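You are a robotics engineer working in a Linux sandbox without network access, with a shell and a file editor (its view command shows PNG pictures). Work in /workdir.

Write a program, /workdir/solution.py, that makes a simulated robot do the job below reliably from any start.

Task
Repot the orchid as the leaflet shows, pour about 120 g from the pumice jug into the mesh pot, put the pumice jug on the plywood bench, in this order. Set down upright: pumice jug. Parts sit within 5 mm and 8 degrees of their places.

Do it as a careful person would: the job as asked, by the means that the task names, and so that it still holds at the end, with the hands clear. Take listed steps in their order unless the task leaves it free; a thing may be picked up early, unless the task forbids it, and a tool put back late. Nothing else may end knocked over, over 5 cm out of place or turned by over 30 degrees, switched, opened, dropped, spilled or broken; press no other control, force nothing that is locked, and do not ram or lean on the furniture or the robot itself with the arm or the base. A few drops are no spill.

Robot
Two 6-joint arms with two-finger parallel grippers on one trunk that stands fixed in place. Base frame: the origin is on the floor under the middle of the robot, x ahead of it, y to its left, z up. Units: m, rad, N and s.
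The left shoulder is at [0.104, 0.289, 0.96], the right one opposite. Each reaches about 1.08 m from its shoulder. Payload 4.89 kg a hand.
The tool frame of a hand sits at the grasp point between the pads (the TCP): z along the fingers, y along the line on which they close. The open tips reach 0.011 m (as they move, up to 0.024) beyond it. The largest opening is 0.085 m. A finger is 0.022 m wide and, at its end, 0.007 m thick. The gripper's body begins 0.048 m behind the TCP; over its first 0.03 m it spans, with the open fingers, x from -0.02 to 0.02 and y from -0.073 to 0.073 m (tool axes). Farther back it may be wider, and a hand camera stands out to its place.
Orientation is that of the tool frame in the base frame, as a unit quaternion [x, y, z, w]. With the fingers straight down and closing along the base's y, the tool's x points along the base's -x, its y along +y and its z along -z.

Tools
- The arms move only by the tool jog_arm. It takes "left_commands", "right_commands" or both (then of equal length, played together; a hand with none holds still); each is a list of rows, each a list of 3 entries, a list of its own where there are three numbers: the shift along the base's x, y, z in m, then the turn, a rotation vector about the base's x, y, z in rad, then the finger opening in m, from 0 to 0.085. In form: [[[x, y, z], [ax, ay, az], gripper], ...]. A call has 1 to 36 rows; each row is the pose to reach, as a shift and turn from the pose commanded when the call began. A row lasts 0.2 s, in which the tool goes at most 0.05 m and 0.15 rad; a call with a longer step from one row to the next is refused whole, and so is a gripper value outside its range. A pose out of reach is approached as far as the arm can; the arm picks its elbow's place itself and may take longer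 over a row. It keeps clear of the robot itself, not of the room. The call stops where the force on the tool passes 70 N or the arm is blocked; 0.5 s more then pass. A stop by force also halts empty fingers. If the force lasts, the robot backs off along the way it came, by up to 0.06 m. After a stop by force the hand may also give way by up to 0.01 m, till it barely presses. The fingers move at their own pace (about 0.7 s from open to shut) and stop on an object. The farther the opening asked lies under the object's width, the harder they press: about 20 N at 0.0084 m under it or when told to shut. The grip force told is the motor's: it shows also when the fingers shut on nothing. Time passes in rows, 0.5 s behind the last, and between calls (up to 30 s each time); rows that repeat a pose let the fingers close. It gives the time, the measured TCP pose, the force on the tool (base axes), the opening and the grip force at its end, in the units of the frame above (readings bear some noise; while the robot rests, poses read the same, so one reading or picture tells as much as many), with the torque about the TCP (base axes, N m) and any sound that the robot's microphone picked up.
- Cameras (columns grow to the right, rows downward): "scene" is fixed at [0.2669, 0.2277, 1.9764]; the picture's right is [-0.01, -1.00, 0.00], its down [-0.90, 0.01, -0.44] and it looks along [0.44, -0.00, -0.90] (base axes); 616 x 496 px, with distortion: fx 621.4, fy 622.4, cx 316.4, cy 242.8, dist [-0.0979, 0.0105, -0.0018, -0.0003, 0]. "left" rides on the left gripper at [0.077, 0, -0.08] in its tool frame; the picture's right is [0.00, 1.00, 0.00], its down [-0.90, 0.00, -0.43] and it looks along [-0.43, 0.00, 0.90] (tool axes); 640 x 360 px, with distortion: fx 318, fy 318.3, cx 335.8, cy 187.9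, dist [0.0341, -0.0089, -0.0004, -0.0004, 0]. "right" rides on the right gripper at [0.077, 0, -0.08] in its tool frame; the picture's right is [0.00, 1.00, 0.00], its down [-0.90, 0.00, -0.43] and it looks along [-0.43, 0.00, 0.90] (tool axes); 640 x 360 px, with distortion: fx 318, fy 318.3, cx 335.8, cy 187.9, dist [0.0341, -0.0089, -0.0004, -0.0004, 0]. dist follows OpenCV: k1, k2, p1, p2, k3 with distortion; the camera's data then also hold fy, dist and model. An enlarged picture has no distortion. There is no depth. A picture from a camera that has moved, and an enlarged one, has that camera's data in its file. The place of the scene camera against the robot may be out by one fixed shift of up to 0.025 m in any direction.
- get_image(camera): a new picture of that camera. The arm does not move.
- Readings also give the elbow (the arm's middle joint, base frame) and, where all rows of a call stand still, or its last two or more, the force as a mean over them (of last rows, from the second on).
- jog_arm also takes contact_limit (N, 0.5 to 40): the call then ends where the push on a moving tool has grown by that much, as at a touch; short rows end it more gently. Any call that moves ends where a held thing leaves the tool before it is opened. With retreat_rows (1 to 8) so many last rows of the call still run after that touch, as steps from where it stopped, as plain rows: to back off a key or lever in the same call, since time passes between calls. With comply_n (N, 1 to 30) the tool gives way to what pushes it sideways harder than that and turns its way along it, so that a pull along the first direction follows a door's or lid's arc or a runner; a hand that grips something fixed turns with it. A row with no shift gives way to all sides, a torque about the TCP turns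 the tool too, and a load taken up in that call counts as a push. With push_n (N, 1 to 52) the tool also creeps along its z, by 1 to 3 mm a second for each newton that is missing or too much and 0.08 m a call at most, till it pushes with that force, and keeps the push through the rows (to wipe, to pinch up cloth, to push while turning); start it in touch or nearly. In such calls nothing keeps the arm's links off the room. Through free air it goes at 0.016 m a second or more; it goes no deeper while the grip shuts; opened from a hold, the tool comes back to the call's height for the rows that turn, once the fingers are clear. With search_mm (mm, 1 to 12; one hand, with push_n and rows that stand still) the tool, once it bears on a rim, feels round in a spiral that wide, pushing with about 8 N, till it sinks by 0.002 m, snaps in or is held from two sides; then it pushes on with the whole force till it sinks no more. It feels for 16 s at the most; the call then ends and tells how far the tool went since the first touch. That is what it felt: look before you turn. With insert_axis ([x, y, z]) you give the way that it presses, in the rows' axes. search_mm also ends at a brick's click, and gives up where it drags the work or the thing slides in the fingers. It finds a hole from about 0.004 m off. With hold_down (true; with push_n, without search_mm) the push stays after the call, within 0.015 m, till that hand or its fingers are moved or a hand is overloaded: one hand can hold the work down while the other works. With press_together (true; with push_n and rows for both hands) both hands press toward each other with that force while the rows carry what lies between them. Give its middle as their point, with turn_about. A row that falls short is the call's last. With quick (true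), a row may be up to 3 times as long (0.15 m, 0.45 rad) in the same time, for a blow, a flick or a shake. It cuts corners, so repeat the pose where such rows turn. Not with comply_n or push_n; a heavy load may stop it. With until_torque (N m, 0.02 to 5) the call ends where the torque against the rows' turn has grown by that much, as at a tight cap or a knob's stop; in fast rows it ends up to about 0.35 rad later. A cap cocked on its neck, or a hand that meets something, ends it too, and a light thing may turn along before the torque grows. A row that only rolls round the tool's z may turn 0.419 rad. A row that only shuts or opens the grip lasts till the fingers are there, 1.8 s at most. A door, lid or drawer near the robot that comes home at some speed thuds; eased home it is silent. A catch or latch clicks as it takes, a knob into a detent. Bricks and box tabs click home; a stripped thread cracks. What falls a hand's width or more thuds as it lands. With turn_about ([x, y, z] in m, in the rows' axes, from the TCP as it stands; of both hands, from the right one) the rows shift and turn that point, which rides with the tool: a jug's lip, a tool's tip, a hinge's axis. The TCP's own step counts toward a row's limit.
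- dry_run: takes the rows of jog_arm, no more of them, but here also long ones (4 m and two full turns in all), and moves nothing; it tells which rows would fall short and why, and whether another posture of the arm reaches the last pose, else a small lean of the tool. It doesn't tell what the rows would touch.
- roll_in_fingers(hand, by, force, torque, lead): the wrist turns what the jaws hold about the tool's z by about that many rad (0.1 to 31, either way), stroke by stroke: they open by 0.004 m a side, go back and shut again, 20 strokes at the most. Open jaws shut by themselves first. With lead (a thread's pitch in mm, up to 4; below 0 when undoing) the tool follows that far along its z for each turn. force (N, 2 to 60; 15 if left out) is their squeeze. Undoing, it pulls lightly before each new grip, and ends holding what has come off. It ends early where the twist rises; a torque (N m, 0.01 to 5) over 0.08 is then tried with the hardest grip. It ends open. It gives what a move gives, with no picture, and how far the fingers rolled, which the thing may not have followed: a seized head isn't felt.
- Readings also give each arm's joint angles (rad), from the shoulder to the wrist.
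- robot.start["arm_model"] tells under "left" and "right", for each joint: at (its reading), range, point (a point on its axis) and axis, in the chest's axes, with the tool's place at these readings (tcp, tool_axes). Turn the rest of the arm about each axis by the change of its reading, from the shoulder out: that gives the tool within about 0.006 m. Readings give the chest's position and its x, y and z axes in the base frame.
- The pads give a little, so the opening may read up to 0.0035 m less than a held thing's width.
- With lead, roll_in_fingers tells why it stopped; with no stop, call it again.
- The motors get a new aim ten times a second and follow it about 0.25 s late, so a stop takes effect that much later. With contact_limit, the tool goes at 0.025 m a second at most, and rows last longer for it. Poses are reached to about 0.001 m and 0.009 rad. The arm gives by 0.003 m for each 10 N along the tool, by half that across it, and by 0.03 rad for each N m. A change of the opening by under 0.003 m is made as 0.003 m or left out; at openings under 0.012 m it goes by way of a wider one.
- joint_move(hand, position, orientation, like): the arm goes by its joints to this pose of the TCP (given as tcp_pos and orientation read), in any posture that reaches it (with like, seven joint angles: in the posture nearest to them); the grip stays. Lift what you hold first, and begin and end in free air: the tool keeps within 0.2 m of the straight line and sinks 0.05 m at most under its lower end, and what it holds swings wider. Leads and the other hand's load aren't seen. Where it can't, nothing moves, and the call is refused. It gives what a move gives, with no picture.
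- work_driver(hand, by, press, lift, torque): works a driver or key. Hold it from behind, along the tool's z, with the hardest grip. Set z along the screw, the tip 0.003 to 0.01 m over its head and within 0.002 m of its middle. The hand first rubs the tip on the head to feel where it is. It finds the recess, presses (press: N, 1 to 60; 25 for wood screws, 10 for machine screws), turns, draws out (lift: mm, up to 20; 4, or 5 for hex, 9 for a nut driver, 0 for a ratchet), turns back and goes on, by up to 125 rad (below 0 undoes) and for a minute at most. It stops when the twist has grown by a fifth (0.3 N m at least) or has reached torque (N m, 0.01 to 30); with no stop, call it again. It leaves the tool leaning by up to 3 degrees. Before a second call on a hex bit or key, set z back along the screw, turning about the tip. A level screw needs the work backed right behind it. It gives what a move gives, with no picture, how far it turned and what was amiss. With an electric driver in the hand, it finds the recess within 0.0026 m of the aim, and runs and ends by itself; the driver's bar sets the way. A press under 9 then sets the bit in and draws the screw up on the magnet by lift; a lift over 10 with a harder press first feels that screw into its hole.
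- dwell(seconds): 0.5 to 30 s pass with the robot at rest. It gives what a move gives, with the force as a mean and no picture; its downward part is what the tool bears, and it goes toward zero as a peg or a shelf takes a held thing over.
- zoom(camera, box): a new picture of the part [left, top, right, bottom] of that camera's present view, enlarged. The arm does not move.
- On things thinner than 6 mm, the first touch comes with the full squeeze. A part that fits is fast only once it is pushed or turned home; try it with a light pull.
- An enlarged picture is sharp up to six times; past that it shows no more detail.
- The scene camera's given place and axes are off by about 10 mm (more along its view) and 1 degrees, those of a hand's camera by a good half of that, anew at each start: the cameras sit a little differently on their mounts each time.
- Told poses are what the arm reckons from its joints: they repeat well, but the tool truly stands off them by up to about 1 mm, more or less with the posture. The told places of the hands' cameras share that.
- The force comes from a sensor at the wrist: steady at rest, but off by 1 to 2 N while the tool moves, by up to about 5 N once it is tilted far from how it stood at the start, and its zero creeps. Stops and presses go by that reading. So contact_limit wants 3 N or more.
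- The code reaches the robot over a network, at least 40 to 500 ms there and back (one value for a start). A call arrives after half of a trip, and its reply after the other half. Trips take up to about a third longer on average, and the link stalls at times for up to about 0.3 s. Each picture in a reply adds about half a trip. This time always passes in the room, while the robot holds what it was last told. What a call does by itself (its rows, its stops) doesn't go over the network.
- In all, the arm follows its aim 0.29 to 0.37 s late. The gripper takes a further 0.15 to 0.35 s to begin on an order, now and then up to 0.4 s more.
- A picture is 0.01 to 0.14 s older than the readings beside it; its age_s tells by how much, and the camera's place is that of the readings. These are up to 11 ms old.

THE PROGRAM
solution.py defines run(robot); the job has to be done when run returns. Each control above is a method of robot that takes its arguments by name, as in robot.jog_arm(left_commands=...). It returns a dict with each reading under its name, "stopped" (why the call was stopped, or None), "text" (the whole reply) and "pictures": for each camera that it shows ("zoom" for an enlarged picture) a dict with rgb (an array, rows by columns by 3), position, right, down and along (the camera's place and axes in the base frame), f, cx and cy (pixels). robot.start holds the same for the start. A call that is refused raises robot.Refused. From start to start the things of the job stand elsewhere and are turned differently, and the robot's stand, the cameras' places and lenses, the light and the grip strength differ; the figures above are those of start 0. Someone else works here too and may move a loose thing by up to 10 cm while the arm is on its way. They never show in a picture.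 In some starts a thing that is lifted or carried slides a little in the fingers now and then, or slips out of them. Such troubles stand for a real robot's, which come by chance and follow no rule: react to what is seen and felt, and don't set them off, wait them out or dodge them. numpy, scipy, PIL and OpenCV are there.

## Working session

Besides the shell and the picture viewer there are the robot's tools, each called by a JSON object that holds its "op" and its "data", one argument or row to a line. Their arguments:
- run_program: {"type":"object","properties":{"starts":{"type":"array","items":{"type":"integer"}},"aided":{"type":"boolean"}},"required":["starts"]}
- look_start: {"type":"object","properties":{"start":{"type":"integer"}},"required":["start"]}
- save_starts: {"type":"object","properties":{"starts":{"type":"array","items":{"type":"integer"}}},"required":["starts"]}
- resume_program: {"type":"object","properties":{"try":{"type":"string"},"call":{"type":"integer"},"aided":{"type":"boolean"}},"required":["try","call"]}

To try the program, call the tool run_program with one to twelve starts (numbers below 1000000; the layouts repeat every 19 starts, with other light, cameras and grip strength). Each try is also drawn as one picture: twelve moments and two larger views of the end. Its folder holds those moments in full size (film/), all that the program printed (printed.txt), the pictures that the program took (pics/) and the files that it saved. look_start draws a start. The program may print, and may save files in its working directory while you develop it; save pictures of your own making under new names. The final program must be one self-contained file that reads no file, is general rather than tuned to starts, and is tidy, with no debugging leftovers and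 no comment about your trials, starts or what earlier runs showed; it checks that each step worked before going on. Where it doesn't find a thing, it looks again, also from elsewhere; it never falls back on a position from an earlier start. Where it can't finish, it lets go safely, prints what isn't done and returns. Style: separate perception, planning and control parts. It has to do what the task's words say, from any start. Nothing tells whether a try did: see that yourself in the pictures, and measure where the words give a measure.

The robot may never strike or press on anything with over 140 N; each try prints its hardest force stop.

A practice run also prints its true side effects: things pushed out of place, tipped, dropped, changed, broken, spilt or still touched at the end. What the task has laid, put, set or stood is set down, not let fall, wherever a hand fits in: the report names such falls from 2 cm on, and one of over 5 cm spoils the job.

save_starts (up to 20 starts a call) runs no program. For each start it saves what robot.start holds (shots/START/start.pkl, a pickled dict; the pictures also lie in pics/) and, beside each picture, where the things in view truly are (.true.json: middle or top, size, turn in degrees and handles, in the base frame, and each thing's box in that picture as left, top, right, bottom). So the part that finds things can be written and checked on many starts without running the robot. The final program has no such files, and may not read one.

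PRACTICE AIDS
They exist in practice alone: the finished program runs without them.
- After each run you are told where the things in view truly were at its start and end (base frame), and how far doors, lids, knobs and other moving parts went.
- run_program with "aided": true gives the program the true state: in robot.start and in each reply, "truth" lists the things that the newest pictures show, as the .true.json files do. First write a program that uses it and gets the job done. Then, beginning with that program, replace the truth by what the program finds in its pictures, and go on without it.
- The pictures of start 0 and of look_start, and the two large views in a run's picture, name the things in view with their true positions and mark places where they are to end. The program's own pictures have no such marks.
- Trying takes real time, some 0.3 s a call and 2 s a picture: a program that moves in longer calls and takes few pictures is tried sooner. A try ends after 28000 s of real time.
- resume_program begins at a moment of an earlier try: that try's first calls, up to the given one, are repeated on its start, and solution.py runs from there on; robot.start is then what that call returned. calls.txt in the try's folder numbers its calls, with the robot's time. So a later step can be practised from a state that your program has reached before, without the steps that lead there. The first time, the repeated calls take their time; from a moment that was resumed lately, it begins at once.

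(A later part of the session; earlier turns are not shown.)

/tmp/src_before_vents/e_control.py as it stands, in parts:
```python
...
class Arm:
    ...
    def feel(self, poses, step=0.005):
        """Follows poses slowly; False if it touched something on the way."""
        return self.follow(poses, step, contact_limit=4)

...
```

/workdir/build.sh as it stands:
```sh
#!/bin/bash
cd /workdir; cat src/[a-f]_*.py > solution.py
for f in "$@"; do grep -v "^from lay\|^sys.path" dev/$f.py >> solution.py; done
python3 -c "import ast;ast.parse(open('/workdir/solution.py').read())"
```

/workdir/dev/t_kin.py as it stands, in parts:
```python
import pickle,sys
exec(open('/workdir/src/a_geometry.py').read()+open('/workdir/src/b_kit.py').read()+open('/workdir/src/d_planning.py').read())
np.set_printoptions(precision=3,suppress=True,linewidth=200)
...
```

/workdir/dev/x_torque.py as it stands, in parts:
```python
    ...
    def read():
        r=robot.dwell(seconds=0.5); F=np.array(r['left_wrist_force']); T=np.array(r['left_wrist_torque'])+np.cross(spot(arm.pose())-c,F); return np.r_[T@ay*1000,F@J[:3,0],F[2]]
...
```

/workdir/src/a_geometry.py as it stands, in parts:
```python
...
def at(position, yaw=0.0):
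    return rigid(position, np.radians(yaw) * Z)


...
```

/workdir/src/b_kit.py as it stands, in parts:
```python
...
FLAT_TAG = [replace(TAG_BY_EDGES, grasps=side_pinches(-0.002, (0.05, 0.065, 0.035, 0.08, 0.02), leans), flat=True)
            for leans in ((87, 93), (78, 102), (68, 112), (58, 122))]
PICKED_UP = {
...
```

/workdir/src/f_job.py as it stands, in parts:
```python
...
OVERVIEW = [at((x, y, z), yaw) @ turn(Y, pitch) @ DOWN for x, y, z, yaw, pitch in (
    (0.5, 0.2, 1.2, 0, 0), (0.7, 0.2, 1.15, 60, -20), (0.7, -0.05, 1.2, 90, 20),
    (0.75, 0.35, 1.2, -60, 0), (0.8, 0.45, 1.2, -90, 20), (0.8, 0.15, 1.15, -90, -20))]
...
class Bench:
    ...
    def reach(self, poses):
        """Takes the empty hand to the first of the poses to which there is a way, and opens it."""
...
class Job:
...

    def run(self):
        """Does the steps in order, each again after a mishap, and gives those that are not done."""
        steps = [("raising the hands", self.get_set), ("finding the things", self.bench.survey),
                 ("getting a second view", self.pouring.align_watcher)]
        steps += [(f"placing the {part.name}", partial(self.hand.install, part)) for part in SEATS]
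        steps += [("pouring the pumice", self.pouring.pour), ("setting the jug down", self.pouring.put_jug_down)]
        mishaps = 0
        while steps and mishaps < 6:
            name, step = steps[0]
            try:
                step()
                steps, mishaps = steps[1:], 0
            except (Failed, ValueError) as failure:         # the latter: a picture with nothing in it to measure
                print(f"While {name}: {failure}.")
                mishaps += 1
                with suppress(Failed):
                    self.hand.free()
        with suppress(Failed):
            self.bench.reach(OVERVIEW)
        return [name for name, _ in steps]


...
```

View /workdir/runs/095_start4/film.png

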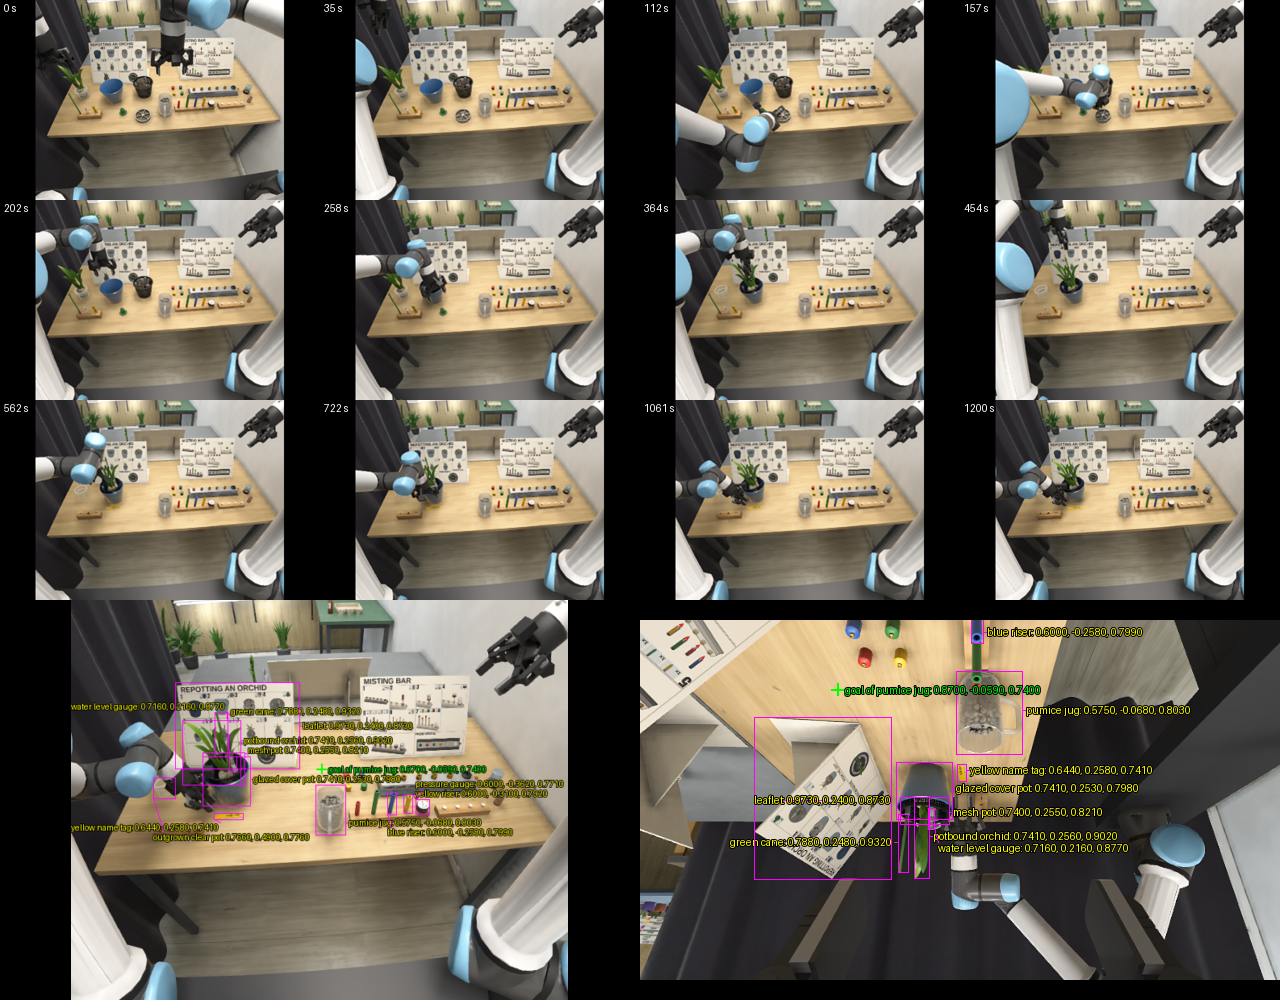

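```bash
cd /workdir && tail -32 runs/095_start4/log.txt | cut -c1-200; sed -n '/^class Space/,/^def plan_end/p' src/d_planning.py
```

```text
  564 MISHAP dropped on purpose | w 0.0 [640.9 316.9 983.7] yaw -121.7 tilt 150.2 None
  580 MISSED name tag [585.4 350.9 744.9] yaw 179.2 tilt 0.9 su 0.28 0.33 0.39
  580     TRUE name tag mid err [-60.8  85.9  48.9] tilt 90 at [-83.5   4.4   1.5]
  589 MISSED name tag [585.4 350.9 744.9] yaw 179.2 tilt 0.9 su 0.28 0.44 0.15
  589     TRUE name tag mid err [-60.8  85.9  48.9] tilt 90 at [-83.5   4.4   1.5]
  625 search name tag [467.4 353.9 745.4] yaw 109.9 tilt 3.6 su 0.51
  646 MISSED name tag [467.4 353.9 745.4] yaw 109.9 tilt 3.6 su 0.12 0.60 0.43
  646     TRUE name tag mid err [-182.3   89.9   49.3] tilt 90 at [-83.5   4.4   1.5]
  664 search fallen name tag [642.2 309.3 741.2] yaw -170.6 tilt 89.7 su 0.57
  722 look name tag [641.9 309.7 740.8] yaw -138.3 tilt 88.5 su 0.78
  722     TRUE name tag mid err [0.2 0.1 0.9] tilt 90 at [-83.5   4.4   1.5]
  742 MISHAP the name tag is not in the hand | w 0.0107 [642.0 312.6 766.6] yaw -82.1 tilt 146.4 None
  791 look name tag [641.5 306.2 740.8] yaw -159.7 tilt 89.5 su 0.68
  791     TRUE name tag mid err [ 0.6 -0.5  0.2] tilt 90 at [-84.5   1.4   1.5]
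  791 GIVE 0.004 name tag
  814 MISHAP the name tag is not in the hand | w 0.0111 [642.7 309.2 766.5] yaw -82.0 tilt 147.4 None
  890 MISSED name tag [641.5 306.2 740.8] yaw -159.7 tilt 89.5 su 0.65
  890     TRUE name tag mid err [0.6 2.5 0.2] tilt 90 at [-84.5  -1.6   1.5]
  906 look name tag [642.2 303.3 740.6] yaw 173.4 tilt 89.9 su 0.88
  906     TRUE name tag mid err [ 0.5 -0.5 -0.3] tilt 90 at [-84.5  -1.6   1.5]
  906 GIVE 0.004 name tag
  925 MISHAP the fingers met something on their way to the name tag | w 0.03 [640.7 305.3 818.1] yaw -84.9 tilt 147.9 None
  997 MISSED name tag [642.2 303.3 740.6] yaw 173.4 tilt 89.9 su 0.66
  997     TRUE name tag mid err [ 0.5 -0.5 -0.3] tilt 90 at [-84.5  -1.6   1.5]
 1022 look name tag [642.2 303.4 740.6] yaw -175.6 tilt 90.0 su 0.94
 1022     TRUE name tag mid err [ 0.6 -0.4 -0.4] tilt 90 at [-84.5  -1.6   1.5]
 1022 GIVE 0.01 name tag
 1070 MISHAP the name tag is not in the hand | w 0.0107 [642.5 302.5 766.8] yaw -84.7 tilt 157.9 None
 1150 look name tag [641.1 302.9 740.8] yaw 39.4 tilt 90.2 su 0.75
 1150     TRUE name tag mid err [ 0.2 -0.  -0.3] tilt 90 at [-86.5  -2.6   1.5]
 1150 GIVE 0.01 name tag
 1195 MISHAP the name tag is not in the hand | w 0.0107 [641.3 302.0 766.8] yaw -85.9 tilt 158.4 None
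class Space:
    """What stands in the way: surface points, the bench top and the robot's own body."""

    def __init__(self, arm, bench, clouds, give=0.0):
        self.arm, self.bench, self.give = arm, bench, give      # the latter: how far things may be brushed
        self.tree = cKDTree(np.vstack(clouds))

    def from_things(self, points, radii=0.0):
        distance = self.tree.query(points, distance_upper_bound=FAR + np.max(radii))[0]
        return (distance - radii + self.give).min(-1, initial=FAR)

    def from_furniture(self, points, radii):
        below = np.maximum(points[..., 2] - self.bench[2], 0)
        before = np.maximum(self.bench[0] - points[..., 0], 0)
        beside = self.bench[1] + OVERHANG - points[..., 1]
        return (np.minimum(np.hypot(below, before), beside) - radii).min(-1, initial=FAR)

    def gaps(self, points, radii):
        return np.minimum(self.from_things(points, radii), self.from_furniture(points, radii))

    def clearances(self, poses, opening):
        """Least distances of the hand and of the arm from everything else, for each pose."""
        hand = hand_spheres(opening)
        points, arm = apply(poses, hand[:, :3]), self.arm.solve(poses)[2]
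        itself = norm(points[..., -10:, None, :] - arm[..., None, 7:13, :], axis=-1).min((-1, -2)) - 0.095
        body = np.minimum(norm(arm[..., :2], axis=-1) - TRUNK, norm(np.maximum(abs(arm) - SHOULDERS, 0), axis=-1))
        return np.array([self.gaps(points, hand[:, 3]),
                         np.min([self.from_things(arm, ARM_RADII - ROOMY), self.from_furniture(arm, ARM_RADII),
                                 itself, (body - ARM_RADII)[..., :12].min(-1)], axis=0)])

    def clearance(self, poses, opening, load=None):
        gap = self.clearances(poses, opening).min(0)
        return gap if load is None else np.minimum(gap, self.gaps(apply(poses, load), 0.004))

    def strain(self, paths):
        """Cost of reaching along each path: infinite where the arm cannot follow it."""
        joints, spare, _ = self.arm.solve(paths)
        jump = abs(np.diff(joints, axis=-2)).max((-1, -2), initial=0)
        least = spare.min(-1)
        return np.where((least < 0) | (jump > 1), np.inf, np.maximum(0, 1 - least / 0.03) ** 2)

    def price(self, paths, opening, least=0.001):
        """Cost of short ways close to things: their strain, and more the tighter they are."""
        cost = self.strain(paths)
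        able = np.isfinite(cost)
        if able.any():
            gap = self.clearances(paths[able], opening).min(-1)
            cost[able] += np.where(gap < least, np.inf, 4 * np.maximum(0, 1 - gap / 0.015) ** 2).sum(0)
        return cost

    def attitude(self, pose):
        """A tool orientation as its swing from straight down and its yaw, unwound as the wrist is."""
        axis = np.cross(-Z, pose[:3, 2])
        swing = axis / max(norm(axis), 1e-9) * np.arccos(np.clip(-pose[2, 2], -1, 1))
        facing = bearing(spot(pose) - self.arm.base)
        middle = facing + np.degrees(self.arm.solve(pose)[0][5]) * self.arm.mirror[1]
        return np.r_[swing, middle + wrap(yaw_of(rigid(rotvec=-swing) @ pose @ DOWN) - middle)]

    def path(self, stops, attitudes, pivot):
        """Poses that take the pivot, a point in the tool frame, straight from stop to stop."""
        rows = np.c_[stops, attitudes]
        scale = np.array([0.015] * 3 + [0.08] * 3 + [4.5])
        rows = np.vstack([np.linspace(a, b, 1 + max(1, int(norm((b - a) / scale))), endpoint=False)
                          for a, b in zip(rows, rows[1:])] + [rows[-1]])
        poses = np.tile(np.eye(4), (len(rows), 1, 1))
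        poses[:, :3, :3] = (Rotation.from_rotvec(rows[:, 3:6]) * Rotation.from_rotvec(
            np.radians(rows[:, 6:]) * Z)).as_matrix() @ DOWN[:3, :3]
        poses[:, :3, 3] = rows[:, :3] - poses[:, :3, :3] @ pivot
        return poses

    def route(self, start, end, opening, part=None, held=np.eye(4)):
        """The cheapest of a family of paths that go up, across and down; None if all are blocked."""
        load, pivot = None, spot(held)
        a, b = apply(start, pivot), apply(end, pivot)
        if part is not None:
            load = load_points(part, held)
            room = self.gaps(apply(start, load)[:, None], 0.004)
            load = load if room.min() > 0 else load[room > 0.02]        # where it touches already, it may brush
        first, last = self.attitude(start), self.attitude(end)
        ends = self.clearance(np.array([start, end]), opening, load)
        aside = toward(bearing(b - a) + 90)
        options = [(norm(b - a), 0, np.array([a, a, (a + b) / 2, b, b]))]
        for rise, pull, bow, share in product((0, 0.03, 0.06, 0.1, 0.15, 0.2, 0.27), (0, 0.05, 0.12, 0.22),
                                              (0, 0.06, -0.06, 0.13, -0.13), (0, 0.4)):
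            top = max(a[2], b[2]) + rise
            up, over = [np.r_[p[:2], top] - pull * toward(bearing(p - self.arm.base)) for p in (a, b)]
            stops = np.array([a, up, (up + over) / 2 + bow * aside, over, b])
            length = norm(np.diff(stops, axis=0), axis=1).sum()
            options.append((length + 0.1 * share + abs(bow), share, stops))
        best, cheapest = None, np.inf
        for length, share, stops in sorted(options, key=lambda option: option[0]):
            if length >= cheapest:
                break
            poses = self.path(stops, [first + (last - first) * part
                                      for part in (0, share, 0.5, 1 - share, 1)], pivot)
            if not np.isfinite(self.strain(poses[3:])):
                continue
            away = [norm(spot(poses) + poses[:, :3, :3] @ pivot - stop, axis=1) for stop in (a, b)]
            wish = np.min([np.full(len(poses), FAR)] + [gap + way / 2 for gap, way in zip(ends, away)], 0)
            gap = self.clearance(poses, opening, load)
            cost = length + 40 * np.maximum(0, wish - gap).max()
            if (gap > np.minimum(wish - 0.002, 0.008)).all() and cost < cheapest:
                best, cheapest = poses, cost
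        return best


def viewpoints(space, blockers, camera, target, distance, heading, slant, spin=0, used=()):
    """Tool poses that aim the hand's camera at target, the nearest to the wish first.

    The camera looks toward heading, slant away from straight down, and is rolled by spin.
    It keeps out of line with the camera places already used, so that the views add to each other."""
    overhead = turn(Z, -90) @ DOWN
    changes = np.array(list(product((0, 20, -20, 45, -45, 80, -80, 110, -110), (0, 10, -10, 20, 30),
                                    (0, 40, -40, 90, -90), (0, 0.05))))
    eyes = np.array([at(target, heading + swing) @ turn(Y, -slant - tip)
                     @ at((distance + back) * Z, spin + roll) @ overhead
                     for swing, tip, roll, back in changes])
    tools = eyes @ inv(camera)
    sight = target + (spot(eyes) - target)[:, None] * np.linspace(0.1, 1, 19)[:, None]
    cost = (abs(changes) @ [1 / 40, 1 / 15, 1 / 90, 8] + space.price(tools[:, None], 0.085, 0.02)
            + 6 * (1 - blockers.from_things(sight) / FAR))
    for eye in used:
        cost += 12 * np.maximum(0, np.cos(2 * np.radians(heading + changes[:, 0] - bearing(target - eye))))
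    return [tools[k] for k in np.argsort(cost)[:8] if np.isfinite(cost[k])]


@dataclass
class Transfer:
    """Tool poses for moving a thing: in to the grip, up, down into its place, and away."""
    part: Part
    held: np.ndarray      # the thing in the tool frame
    goal: np.ndarray
    approach: np.ndarray
    lift: np.ndarray
    entry: np.ndarray
    retreat: np.ndarray

    def undone(self):
        """The transfer that takes the thing back to where it stood."""
        return replace(self, goal=self.lift[0] @ self.held, entry=self.lift[::-1], retreat=self.approach[::-1])

    def regripped(self, held):
        """The transfer for a thing that sits in the hand otherwise than planned."""
        change = self.held @ inv(held)
        return Transfer(self.part, held, self.goal, *(
            path @ change for path in (self.approach, self.lift, self.entry, self.retreat)))


def leaning(poses, moves, axis, angles):
    """Paths on which poses move straight by a vector, while they lean about their own origin."""
    shares = np.linspace(0, 1, 7)
    paths = np.array([turn(axis, angle) for angle in np.interp(shares, (0, 1), angles)])
    paths = paths @ poses[..., None, :, :]
    paths[..., :3, 3] = spot(poses)[..., None, :] + moves[..., None, :] * shares[:, None]
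    return paths


def plan_end(space, part, pose, height, opening):
```

```bash
cd /workdir && python3 - <<'E'
import re
p='src/b_kit.py'; s=open(p).read()
s=s.replace("for leans in ((87, 93), (78, 102), (68, 112), (58, 122))]","for leans in ((78, 102), (68, 112), (58, 122))]")
open(p,'w').write(s)
p='src/f_job.py'; s=open(p).read()
old='''        with suppress(Failed):
            self.bench.reach(OVERVIEW)
        return [name for name, _ in steps]
'''
new='''        self.withdraw()
        return [name for name, _ in steps]
'''
assert old in s
s=s.replace(old,new)
old='''    def run(self):
        """Does the steps in order'''
new='''    def withdraw(self):
        """Takes the hand away from the things; where it is hemmed in, it first backs out along its fingers."""
        for back in (0, 0.04, 0.04):
            with suppress(Failed):
                if back:
                    self.arm.feel([self.arm.aim @ at(-back * Z)])
                return self.bench.reach(OVERVIEW)

    def run(self):
        """Does the steps in order'''
assert old in s
s=s.replace(old,new)
open(p,'w').write(s)
E
./build.sh trace x_tag && sed -n 70,120p dev/trace.py | cut -c1-220
```

```text
    _save('level','jug',views,jugs=jugs); _V.clear(); r=_pl(views,jugs); _S['level']=r; return r
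_fh=Hand.free
def _free(j):
    import sys; log('MISHAP',sys.exc_info()[1],'| w',j.arm.width(),_fmt(j.arm.pose()),j.arm.reading['stopped']); _fh(j)
Hand.free=_free

_T={}
_NAMES={RISER:'pot riser',MESH:'mesh pot',CONE:'air cone',ORCHID:'potbound orchid',CANE:'green cane',GAUGE:'water level gauge',TAG:'yellow name tag',JUG:'pumice jug',COVER:'glazed cover pot'}
def _true(part):
    t=_T.get(_NAMES[part])
    if t is None: return None
    c=np.array(t['centre']); c[2]=t['foot_top_z'][0]; y=t['yaw']
    if part==JUG: c=c-0.019*toward(y)
    if part==ORCHID: c=c+0.0043*toward(y)-0.004*Z
    if part in (MESH,COVER): y+=90
    if part==TAG: y-=90
    return at(c,y)
class _Spy:
    def __init__(s,r): s._r=r
    def __getattr__(s,n):
        f=getattr(s._r,n)
        if n=='jog_arm':
            def h(**k):
                r=f(**k)
                for l in r['text'].split('\n'):
                    if 'leant' in l or (l.startswith('hardest') and l!=_S.get('hard')):
                        log('LEANT' if 'leant' in l else 'PRESS',l,np.array(r['left_tcp_pos'])*1000,np.array(r['left_joint angles']).round(2).tolist(),[x.name for x in _tb.extract_stack()[-8:-1]])
                        if l.startswith('hardest'): _S['hard']=l
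                return r
            return h
        if n not in ('zoom','get_image'): return f
        def g(**k):
            r=f(**k); _T.update({t['name']:t for t in r.get('truth') or []}); return r
        return g
def _tl(r,b,p,**k):
    P=_true(p)
    if P is not None and (b.fallen(p) or _T[_NAMES[p]]['tilt']>12):
        t=_T[_NAMES[p]]; log('    TRUE',p.name,'mid err',(apply(b.places[p],(p.surface.min(0)+p.surface.max(0))/2)-t['centre'])*1000,'tilt',t['tilt'],'at',(t['centre']-spot(b.places[COVER]))*1000)
    elif P is not None:
        M=b.places[p]; m=apply(M,0.1*Z)-0.1*Z if p==CANE else spot(M)
        log('    TRUE',p.name,'meas-true',(m-spot(P))*1000,round(wrap(yaw_of(M)-yaw_of(P),p.period),1),'tilt',_T[_NAMES[p]]['tilt'])
_hook(Bench,'measure',_tl)
_run=run
def run(robot):
    _T.update({t['name']:t for t in robot.start.get('truth') or []})
    _run(_Spy(robot))

_ch=Hand.choose
def _choose(h,thing,offers):
    gs=[]
    def o(space):
```

{"op": "run_program", "data": {
  "starts": [2,14,4,5,11],
  "aided": true
}}

```text
start 2: the program ran to its end; ended at 1064 s after 298 calls; force stops 0; side effects: none; picture: runs/097_start2/film.png
truly, at the start (base frame, m): pot riser middle [0.613, 0.027, 0.75], turned -88.0 degrees; mesh pot middle [0.849, -0.107, 0.793], turned -166.0 degrees; air cone middle [0.916, 0.288, 0.764], turned 63.0 degrees; potbound orchid middle [0.735, 0.388, 0.869], turned -103.0 degrees; green cane middle [0.638, 0.348, 0.846], turned -90.0 degrees; water level gauge middle [0.635, 0.301, 0.791], turned -90.0 degrees; yellow name tag middle [0.636, 0.251, 0.791], turned -90.0 degrees; pumice jug middle [0.636, -0.101, 0.803], turned 180.0 degrees; plywood bench top [0.86, -0.179, 0.74], turned -90.0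 degrees; outgrown clear pot middle [0.734, 0.384, 0.776], turned -103.0 degrees; glazed cover pot middle [0.78, 0.161, 0.798], turned -90.0 degrees; green riser middle [0.65, -0.306, 0.807], turned -90.0 degrees; red riser middle [0.65, -0.254, 0.784], turned -90.0 degrees
truly, at the end (base frame, m): mesh pot middle [0.781, 0.162, 0.821], turned -91.0 degrees; potbound orchid middle [0.782, 0.166, 0.902], turned -91.0 degrees; green cane middle [0.825, 0.162, 0.932], turned -97.0 degrees; water level gauge middle [0.76, 0.123, 0.877], turned -90.0 degrees; yellow name tag middle [0.76, 0.205, 0.887], turned -152.0 degrees; pumice jug middle [0.636, -0.101, 0.803], turned 180.0 degrees; plywood bench top [0.86, -0.179, 0.74], turned -90.0 degrees; blue riser middle [0.65, -0.358, 0.799], turned -90.0 degrees; yellow riser middle [0.65, -0.41, 0.792], turned -90.0 degrees; green riser middle [0.65, -0.306, 0.807], turned -90.0 degrees; pressure gauge middle [0.65, -0.462, 0.771], turned -90.0 degrees; red riser middle [0.65, -0.254, 0.784], turned -90.0 degrees
While placing the name tag: dropped on purpose.
[]

start 14: the program ran to its end; ended at 849 s after 260 calls; force stops 0; side effects: none; picture: runs/097_start14/film.png
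truly, at the start (base frame, m): pot riser middle [0.668, 0.067, 0.75], turned -65.0 degrees; mesh pot middle [0.88, 0.016, 0.793], turned -90.0 degrees; air cone middle [0.666, 0.181, 0.764], turned 46.0 degrees; potbound orchid middle [0.846, 0.405, 0.869], turned -87.0 degrees; green cane middle [0.688, 0.399, 0.846], turned -90.0 degrees; water level gauge middle [0.685, 0.351, 0.791], turned -90.0 degrees; yellow name tag middle [0.686, 0.301, 0.791], turned -90.0 degrees; pumice jug middle [0.688, -0.08, 0.803], turned 88.0 degrees; plywood bench top [0.91, -0.129, 0.74], turned -90.0 degrees; green riser middle [0.7, -0.256, 0.807], turned -90.0 degrees; red riser middle [0.7, -0.204, 0.784], turned -90.0 degrees; blue riser middle [0.7, -0.308, 0.799], turned -90.0 degrees; yellow riser middle [0.7, -0.36, 0.792], turned -90.0 degrees
truly, at the end (base frame, m): mesh pot middle [0.83, 0.212, 0.821], turned -90.0 degrees; potbound orchid middle [0.83, 0.217, 0.902], turned -90.0 degrees; green cane middle [0.878, 0.214, 0.932], turned -105.0 degrees; water level gauge middle [0.809, 0.172, 0.877], turned -90.0 degrees; yellow name tag middle [0.806, 0.255, 0.887], turned -152.0 degrees; pumice jug middle [0.688, -0.08, 0.803], turned 88.0 degrees; plywood bench top [0.91, -0.129, 0.74], turned -90.0 degrees; yellow riser middle [0.7, -0.36, 0.792], turned -90.0 degrees; blue riser middle [0.7, -0.308, 0.799], turned -90.0 degrees; pressure gauge middle [0.7, -0.412, 0.771], turned -90.0 degrees; green riser middle [0.7, -0.256, 0.807], turned -90.0 degrees
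While placing the name tag: dropped on purpose.
[]

start 4: the program ran to its end; ended at 1027 s after 269 calls; force stops 0; side effects: none; picture: runs/097_start4/film.png
truly, at the start (base frame, m): pot riser middle [0.561, 0.068, 0.75], turned 163.0 degrees; mesh pot middle [0.761, 0.061, 0.793], turned -107.0 degrees; air cone middle [0.599, 0.194, 0.764], turned -157.0 degrees; potbound orchid middle [0.767, 0.494, 0.869], turned -96.0 degrees; green cane middle [0.588, 0.449, 0.846], turned -90.0 degrees; water level gauge middle [0.585, 0.401, 0.791], turned -90.0 degrees; yellow name tag middle [0.586, 0.351, 0.791], turned -90.0 degrees; pumice jug middle [0.575, -0.068, 0.803], turned 173.0 degrees; plywood bench top [0.81, -0.079, 0.74], turned -90.0 degrees; green riser middle [0.6, -0.206, 0.807], turned -90.0 degrees; red riser middle [0.6, -0.154, 0.784], turned -90.0 degrees; blue riser middle [0.6, -0.258, 0.799], turned -90.0 degrees; yellow riser middle [0.6, -0.31, 0.792], turned -90.0 degrees
truly, at the end (base frame, m): mesh pot middle [0.729, 0.262, 0.821], turned -91.0 degrees; potbound orchid middle [0.73, 0.264, 0.902], turned -91.0 degrees; green cane middle [0.776, 0.261, 0.932], turned -97.0 degrees; water level gauge middle [0.707, 0.222, 0.877], turned -90.0 degrees; yellow name tag middle [0.653, 0.275, 0.741], turned -11.0 degrees; pumice jug middle [0.575, -0.068, 0.803], turned 173.0 degrees; plywood bench top [0.81, -0.079, 0.74], turned -90.0 degrees; yellow riser middle [0.6, -0.31, 0.792], turned -90.0 degrees; pressure gauge middle [0.6, -0.362, 0.771], turned -90.0 degrees; blue riser middle [0.6, -0.258, 0.799], turned -90.0 degrees; nozzle strainer middle [0.6, -0.439, 0.759], turned -90.0 degrees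; nozzle strainer middle [0.6, -0.484, 0.759], turned -90.0 degrees; green riser middle [0.6, -0.206, 0.807], turned -90.0 degrees
While placing the riser: the fingers met something on their way to the riser.
While placing the name tag: dropped on purpose.
While placing the name tag: there is no way to move the name tag.
While placing the name tag: there is no way to move the name tag.
While placing the name tag: there is no way to move the name tag.
While placing the name tag: there is no way to move the name tag.
While placing the name tag: there is no way to move the name tag.
['placing the name tag', 'pouring the pumice', 'setting the jug down']

start 5: the program ran to its end; ended at 866 s after 250 calls; force stops 0; side effects: none; picture: runs/097_start5/film.png
truly, at the start (base frame, m): pot riser middle [0.55, -0.034, 0.75], turned 100.0 degrees; mesh pot middle [0.784, -0.007, 0.793], turned -177.0 degrees; air cone middle [0.647, 0.148, 0.764], turned -56.0 degrees; potbound orchid middle [0.736, 0.34, 0.869], turned -72.0 degrees; green cane middle [0.638, 0.349, 0.846], turned -90.0 degrees; water level gauge middle [0.635, 0.301, 0.791], turned -90.0 degrees; yellow name tag middle [0.636, 0.251, 0.791], turned -90.0 degrees; pumice jug middle [0.735, -0.147, 0.803], turned 6.0 degrees; plywood bench top [0.86, -0.179, 0.74], turned -90.0 degrees; green riser middle [0.65, -0.306, 0.807], turned -90.0 degrees; red riser middle [0.65, -0.254, 0.784], turned -90.0 degrees; blue riser middle [0.65, -0.358, 0.799], turned -90.0 degrees; yellow riser middle [0.65, -0.41, 0.792], turned -90.0 degrees
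truly, at the end (base frame, m): mesh pot middle [0.779, 0.162, 0.821], turned -90.0 degrees; potbound orchid middle [0.78, 0.167, 0.902], turned -90.0 degrees; green cane middle [0.829, 0.16, 0.932], turned -97.0 degrees; water level gauge middle [0.758, 0.122, 0.877], turned -90.0 degrees; yellow name tag middle [0.757, 0.203, 0.887], turned 28.0 degrees; pumice jug middle [0.735, -0.147, 0.803], turned 6.0 degrees; plywood bench top [0.86, -0.179, 0.74], turned -90.0 degrees; blue riser middle [0.65, -0.358, 0.799], turned -90.0 degrees; yellow riser middle [0.65, -0.41, 0.792], turned -90.0 degrees; green riser middle [0.65, -0.306, 0.807], turned -90.0 degrees; pressure gauge middle [0.65, -0.462, 0.771], turned -90.0 degrees; red riser middle [0.65, -0.254, 0.784], turned -90.0 degrees
While placing the name tag: dropped on purpose.
[]

start 11: the program ran to its end; ended at 835 s after 250 calls; force stops 0; side effects: none; picture: runs/097_start11/film.png
truly, at the start (base frame, m): pot riser middle [0.649, -0.005, 0.75], turned 52.0 degrees; mesh pot middle [0.802, 0.0, 0.793], turned -4.0 degrees; air cone middle [0.617, 0.156, 0.764], turned 55.0 degrees; potbound orchid middle [0.736, 0.392, 0.869], turned -122.0 degrees; green cane middle [0.638, 0.349, 0.846], turned -90.0 degrees; water level gauge middle [0.635, 0.301, 0.791], turned -90.0 degrees; yellow name tag middle [0.636, 0.251, 0.791], turned -90.0 degrees; pumice jug middle [0.618, -0.142, 0.803], turned 177.0 degrees; plywood bench top [0.86, -0.179, 0.74], turned -90.0 degrees
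truly, at the end (base frame, m): pot riser middle [0.78, 0.162, 0.758], turned 30.0 degrees; mesh pot middle [0.781, 0.161, 0.821], turned -90.0 degrees; air cone middle [0.781, 0.161, 0.796], turned 137.0 degrees; potbound orchid middle [0.781, 0.166, 0.902], turned -90.0 degrees; green cane middle [0.825, 0.164, 0.932], turned -95.0 degrees; water level gauge middle [0.76, 0.122, 0.877], turned -90.0 degrees; yellow name tag middle [0.758, 0.205, 0.887], turned -152.0 degrees; pumice jug middle [0.618, -0.142, 0.803], turned 177.0 degrees; plywood bench top [0.86, -0.179, 0.74], turned -90.0 degrees; blue riser middle [0.65, -0.358, 0.799], turned -90.0 degrees; yellow riser middle [0.65, -0.41, 0.792], turned -90.0 degrees; green riser middle [0.65, -0.306, 0.807], turned -90.0 degrees; pressure gauge middle [0.65, -0.462, 0.771], turned -90.0 degrees; red riser middle [0.65, -0.254, 0.784], turned -90.0 degrees
While placing the name tag: dropped on purpose.
[]
```

```bash
cd /workdir && grep -n "riser" runs/097_start4/log.txt | head -24 | cut -c1-180; grep -B2 -A2 "MISHAP the fingers" runs/097_start4/log.txt | cut -c1-200; ./build.sh && awk 'length>120' solution.py | wc -l && wc -l solution.py && grep -n "open(\|pickle\|truth\|print(" solution.py; python3 -m pyflakes solution.py 2>&1 | head
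```

```text
2:   40 search riser [560.5 66.4 733.0] yaw 43.6 tilt 0.0 su 0.49
12:  146 look riser [561.6 67.3 739.4] yaw 43.6 tilt 0.0 su 0.84
13:  146     TRUE riser meas-true [ 0.6 -0.7 -0.6] 0.6 tilt 0
14:  162 MISHAP the fingers met something on their way to the riser | w 0.016 [575.6 81.2 825.5] yaw 43.4 tilt 166.6 None
17:  179 MISSED riser [561.6 67.3 739.4] yaw 43.6 tilt 0.0 su 0.18 0.18 0.21
18:  179     TRUE riser meas-true [-74.4   7.3  -0.6] -0.4 tilt 0
19:  184 MISSED riser [561.6 67.3 739.4] yaw 43.6 tilt 0.0 su 0.20 0.23 0.19
20:  184     TRUE riser meas-true [-74.4   7.3  -0.6] -0.4 tilt 0
21:  220 search riser [636.7 59.4 739.2] yaw 43.7 tilt 0.0 su 0.48
22:  233 look riser [636.4 59.5 739.4] yaw 43.7 tilt 0.0 su 0.84
23:  233     TRUE riser meas-true [ 0.4 -0.5 -0.6] -0.3 tilt 0
24:  255   took riser w 0.0027 F 37.0 tool [650.2 73.6 805.1] yaw 43.6 tilt 166.9
25:  262   held riser [ 0.2 -0.1  0.2] ang 0.4 su 0.80
26:  271   lowered riser feels 2 [-0.3  0.4  0.7] tilt 0
29:  290 look riser [730.2 261.0 747.6] yaw 30.0 tilt 0.0 su 0.85 0.73 0.77 SEAT [0.3 0.2 0. ] 0.0 0.07 True
30:  290     TRUE riser meas-true [ 0.2  0.  -0.4] 0.0 tilt 0
  146 look riser [561.6 67.3 739.4] yaw 43.6 tilt 0.0 su 0.84
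  146     TRUE riser meas-true [ 0.6 -0.7 -0.6] 0.6 tilt 0
  162 MISHAP the fingers met something on their way to the riser | w 0.016 [575.6 81.2 825.5] yaw 43.4 tilt 166.6 None
  175 look cover pot [730.6 260.9 738.8] yaw 0.0 tilt 0.0 su 0.86
  175     TRUE cover pot meas-true [ 0.6 -0.1 -1.2] 0.0 tilt 0
0
1940 solution.py
1929:                print(f"While {name}: {failure}.")
1940:    print("Not done: " + ", ".join(undone) if undone else f"Done; about {job.pouring.poured():.0f} g were poured.")
python3.13: No module named pyflakes
```

{"op": "run_program", "data": {
  "starts": [330,331,332,333,334,335,336,337,338,339,340,341]
}}

```text
start 330: the simulator could not run this start; take another

start 331: the program ran to its end; ended at 1318 s after 389 calls; force stops 0; side effects: none; picture: runs/098_start331/film.png
truly, at the start (base frame, m): pot riser middle [0.501, 0.01, 0.75], turned -35.0 degrees; mesh pot middle [0.708, -0.065, 0.793], turned 175.0 degrees; air cone middle [0.483, 0.226, 0.764], turned -15.0 degrees; potbound orchid middle [0.763, 0.454, 0.869], turned -80.0 degrees; green cane middle [0.538, 0.399, 0.846], turned -90.0 degrees; water level gauge middle [0.535, 0.351, 0.791], turned -90.0 degrees; yellow name tag middle [0.536, 0.301, 0.791], turned -90.0 degrees; pumice jug middle [0.694, 0.069, 0.803], turned -1.0 degrees; plywood bench top [0.76, -0.129, 0.74], turned -90.0 degrees; green riser middle [0.55, -0.256, 0.807], turned -90.0 degrees; red riser middle [0.55, -0.204, 0.784], turned -90.0 degrees; blue riser middle [0.55, -0.308, 0.799], turned -90.0 degrees; yellow mist nozzle middle [0.68, -0.194, 0.755], turned -90.0 degrees; yellow riser middle [0.55, -0.36, 0.792], turned -90.0 degrees; green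 mist nozzle middle [0.68, -0.249, 0.755], turned -90.0 degrees
truly, at the end (base frame, m): mesh pot middle [0.681, 0.21, 0.821], turned -90.0 degrees; potbound orchid middle [0.682, 0.214, 0.902], turned -91.0 degrees; green cane middle [0.728, 0.211, 0.932], turned -97.0 degrees; water level gauge middle [0.66, 0.17, 0.877], turned -90.0 degrees; yellow name tag middle [0.66, 0.252, 0.887], turned -152.0 degrees; pumice jug middle [0.495, -0.094, 0.803], turned 128.0 degrees; plywood bench top [0.76, -0.129, 0.74], turned -90.0 degrees; yellow riser middle [0.55, -0.36, 0.792], turned -90.0 degrees; blue riser middle [0.55, -0.308, 0.799], turned -90.0 degrees; pressure gauge middle [0.55, -0.412, 0.771], turned -90.0 degrees; green riser middle [0.55, -0.256, 0.807], turned -90.0 degrees; nozzle strainer middle [0.55, -0.489, 0.759], turned -90.0 degrees; glazed cover pot middle [0.68, 0.211, 0.798], turned -90.0 degrees
Done; about 121 g were poured.

start 332: the program ran to its end; ended at 1309 s after 374 calls; force stops 0; side effects: none; picture: runs/098_start332/film.png
truly, at the start (base frame, m): pot riser middle [0.504, 0.096, 0.75], turned -126.0 degrees; mesh pot middle [0.7, -0.133, 0.793], turned 71.0 degrees; air cone middle [0.461, 0.234, 0.764], turned 88.0 degrees; potbound orchid middle [0.724, 0.372, 0.869], turned -97.0 degrees; green cane middle [0.538, 0.348, 0.846], turned -90.0 degrees; water level gauge middle [0.535, 0.301, 0.791], turned -90.0 degrees; yellow name tag middle [0.536, 0.251, 0.791], turned -90.0 degrees; pumice jug middle [0.511, -0.156, 0.803], turned 167.0 degrees; plywood bench top [0.76, -0.179, 0.74], turned -90.0 degrees; outgrown clear pot middle [0.724, 0.368, 0.776], turned -97.0 degrees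; glazed cover pot middle [0.68, 0.161, 0.798], turned -90.0 degrees
truly, at the end (base frame, m): mesh pot middle [0.679, 0.16, 0.821], turned -90.0 degrees; potbound orchid middle [0.682, 0.163, 0.902], turned -91.0 degrees; green cane middle [0.725, 0.159, 0.932], turned -84.0 degrees; water level gauge middle [0.657, 0.12, 0.877], turned -91.0 degrees; yellow name tag middle [0.657, 0.201, 0.887], turned -152.0 degrees; pumice jug middle [0.496, -0.116, 0.803], turned 127.0 degrees; plywood bench top [0.76, -0.179, 0.74], turned -90.0 degrees; red riser middle [0.55, -0.254, 0.784], turned -90.0 degrees; glazed cover pot middle [0.68, 0.161, 0.798], turned -90.0 degrees
While placing the name tag: the name tag is not in the hand.
Done; about 119 g were poured.

start 333: the program ran to its end; ended at 1223 s after 358 calls; force stops 0; side effects: none; picture: runs/098_start333/film.png
truly, at the start (base frame, m): pot riser middle [0.616, 0.078, 0.75], turned -89.0 degrees; mesh pot middle [0.823, 0.034, 0.793], turned 90.0 degrees; air cone middle [0.548, 0.403, 0.764], turned -74.0 degrees; potbound orchid middle [0.716, 0.42, 0.869], turned -73.0 degrees; green cane middle [0.638, 0.399, 0.846], turned -90.0 degrees; water level gauge middle [0.635, 0.351, 0.791], turned -90.0 degrees; yellow name tag middle [0.636, 0.301, 0.791], turned -90.0 degrees; pumice jug middle [0.627, -0.059, 0.803], turned 73.0 degrees; plywood bench top [0.86, -0.129, 0.74], turned -90.0 degrees; red riser middle [0.65, -0.204, 0.784], turned -90.0 degrees; green riser middle [0.65, -0.256, 0.807], turned -90.0 degrees; outgrown clear pot middle [0.717, 0.416, 0.776], turned -73.0 degrees
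truly, at the end (base frame, m): mesh pot middle [0.78, 0.211, 0.821], turned -90.0 degrees; potbound orchid middle [0.783, 0.216, 0.902], turned -91.0 degrees; green cane middle [0.827, 0.21, 0.932], turned -92.0 degrees; water level gauge middle [0.759, 0.171, 0.877], turned -90.0 degrees; yellow name tag middle [0.759, 0.253, 0.887], turned -152.0 degrees; pumice jug middle [0.591, -0.096, 0.803], turned 135.0 degrees; plywood bench top [0.86, -0.129, 0.74], turned -90.0 degrees; yellow riser middle [0.65, -0.36, 0.792], turned -90.0 degrees; blue riser middle [0.65, -0.308, 0.799], turned -90.0 degrees; pressure gauge middle [0.65, -0.412, 0.771], turned -90.0 degrees; green riser middle [0.65, -0.256, 0.807], turned -90.0 degrees; nozzle strainer middle [0.65, -0.489, 0.759], turned -90.0 degrees
Done; about 118 g were poured.

start 334: the program ran to its end; ended at 1062 s after 276 calls; force stops 0; side effects: none; picture: runs/098_start334/film.png
truly, at the start (base frame, m): pot riser middle [0.649, -0.005, 0.75], turned 52.0 degrees; mesh pot middle [0.802, 0.0, 0.793], turned -4.0 degrees; air cone middle [0.617, 0.156, 0.764], turned 55.0 degrees; potbound orchid middle [0.736, 0.392, 0.869], turned -122.0 degrees; green cane middle [0.638, 0.349, 0.846], turned -90.0 degrees; water level gauge middle [0.635, 0.301, 0.791], turned -90.0 degrees; yellow name tag middle [0.636, 0.251, 0.791], turned -90.0 degrees; pumice jug middle [0.618, -0.142, 0.803], turned 177.0 degrees; plywood bench top [0.86, -0.179, 0.74], turned -90.0 degrees; green riser middle [0.65, -0.306, 0.807], turned -90.0 degrees; red riser middle [0.65, -0.254, 0.784], turned -90.0 degrees; blue riser middle [0.65, -0.358, 0.799], turned -90.0 degrees
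truly, at the end (base frame, m): mesh pot middle [0.787, 0.156, 0.821], turned -81.0 degrees; potbound orchid middle [0.785, 0.159, 0.902], turned -84.0 degrees; green cane middle [0.831, 0.166, 0.932], turned -47.0 degrees; water level gauge middle [0.772, 0.113, 0.877], turned -70.0 degrees; yellow name tag middle [0.757, 0.196, 0.887], turned -143.0 degrees; pumice jug middle [0.618, -0.142, 0.803], turned 177.0 degrees; plywood bench top [0.86, -0.179, 0.74], turned -90.0 degrees; blue riser middle [0.65, -0.358, 0.799], turned -90.0 degrees; yellow riser middle [0.65, -0.41, 0.792], turned -90.0 degrees; green riser middle [0.65, -0.306, 0.807], turned -90.0 degrees; pressure gauge middle [0.65, -0.462, 0.771], turned -90.0 degrees; red riser middle [0.65, -0.254, 0.784], turned -90.0 degrees
While placing the mesh pot: the arm did not get through (stopped in row 6 (left hand): the held thing left the tool; the commanded pose is now the measured one).
While placing the name tag: the name tag does not go into its place.
While placing the name tag: there is no way to move the name tag.
While placing the name tag: there is no way to move the name tag.
While placing the name tag: there is no way to move the name tag.
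While placing the name tag: there is no way to move the name tag.
While placing the name tag: there is no way to move the name tag.
Not done: placing the name tag, pouring the pumice, setting the jug down

start 335: the simulator could not run this start; take another

start 336: the simulator could not run this start; take another

start 337: the simulator could not run this start; take another

start 338: the program ran to its end; ended at 1229 s after 356 calls; force stops 0; side effects: none; picture: runs/098_start338/film.png
truly, at the start (base frame, m): pot riser middle [0.677, 0.228, 0.75], turned -95.0 degrees; mesh pot middle [0.846, 0.064, 0.793], turned 105.0 degrees; air cone middle [0.741, 0.429, 0.764], turned 47.0 degrees; potbound orchid middle [0.834, 0.5, 0.869], turned -99.0 degrees; green cane middle [0.688, 0.449, 0.846], turned -90.0 degrees; water level gauge middle [0.685, 0.401, 0.791], turned -90.0 degrees; yellow name tag middle [0.686, 0.351, 0.791], turned -90.0 degrees; pumice jug middle [0.676, -0.045, 0.803], turned -150.0 degrees; plywood bench top [0.91, -0.079, 0.74], turned -90.0 degrees; green riser middle [0.7, -0.206, 0.807], turned -90.0 degrees; red riser middle [0.7, -0.154, 0.784], turned -90.0 degrees; blue riser middle [0.7, -0.258, 0.799], turned -90.0 degrees; yellow riser middle [0.7, -0.31, 0.792], turned -90.0 degrees
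truly, at the end (base frame, m): mesh pot middle [0.83, 0.261, 0.821], turned -90.0 degrees; potbound orchid middle [0.832, 0.266, 0.902], turned -90.0 degrees; green cane middle [0.88, 0.261, 0.932], turned -96.0 degrees; water level gauge middle [0.809, 0.22, 0.877], turned -92.0 degrees; yellow name tag middle [0.806, 0.303, 0.887], turned -152.0 degrees; pumice jug middle [0.636, -0.049, 0.803], turned 153.0 degrees; plywood bench top [0.91, -0.079, 0.74], turned -90.0 degrees; yellow riser middle [0.7, -0.31, 0.792], turned -90.0 degrees; pressure gauge middle [0.7, -0.362, 0.771], turned -90.0 degrees; blue riser middle [0.7, -0.258, 0.799], turned -90.0 degrees; nozzle strainer middle [0.7, -0.439, 0.759], turned -90.0 degrees
Done; about 117 g were poured.

start 339: the program ran to its end; ended at 1069 s after 307 calls; force stops 0; side effects: none; picture: runs/098_start339/film.png
truly, at the start (base frame, m): pot riser middle [0.596, 0.01, 0.75], turned -8.0 degrees; mesh pot middle [0.764, -0.059, 0.793], turned 92.0 degrees; air cone middle [0.559, 0.143, 0.764], turned 42.0 degrees; potbound orchid middle [0.73, 0.391, 0.869], turned -119.0 degrees; green cane middle [0.588, 0.348, 0.846], turned -90.0 degrees; water level gauge middle [0.585, 0.301, 0.791], turned -90.0 degrees; yellow name tag middle [0.586, 0.251, 0.791], turned -90.0 degrees; pumice jug middle [0.57, -0.152, 0.803], turned -130.0 degrees; plywood bench top [0.81, -0.179, 0.74], turned -90.0 degrees; green riser middle [0.6, -0.306, 0.807], turned -90.0 degrees; red riser middle [0.6, -0.254, 0.784], turned -90.0 degrees; blue riser middle [0.6, -0.358, 0.799], turned -90.0 degrees; yellow riser middle [0.6, -0.41, 0.792], turned -90.0 degrees; yellow mist nozzle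 middle [0.73, -0.244, 0.755], turned -90.0 degrees
truly, at the end (base frame, m): mesh pot middle [0.731, 0.162, 0.821], turned -90.0 degrees; potbound orchid middle [0.734, 0.165, 0.902], turned -91.0 degrees; green cane middle [0.777, 0.162, 0.932], turned -92.0 degrees; water level gauge middle [0.71, 0.122, 0.877], turned -109.0 degrees; yellow name tag middle [0.71, 0.204, 0.887], turned -152.0 degrees; pumice jug middle [0.542, -0.085, 0.803], turned 133.0 degrees; plywood bench top [0.81, -0.179, 0.74], turned -90.0 degrees; blue riser middle [0.6, -0.358, 0.799], turned -90.0 degrees; yellow riser middle [0.6, -0.41, 0.792], turned -90.0 degrees; green riser middle [0.6, -0.306, 0.807], turned -90.0 degrees; pressure gauge middle [0.6, -0.462, 0.771], turned -90.0 degrees; red riser middle [0.6, -0.254, 0.784], turned -90.0 degrees
While placing the riser: the riser is not in the hand.
Done; about 120 g were poured.

start 340: the simulator could not run this start; take another

start 341: the simulator could not run this start; take another
```

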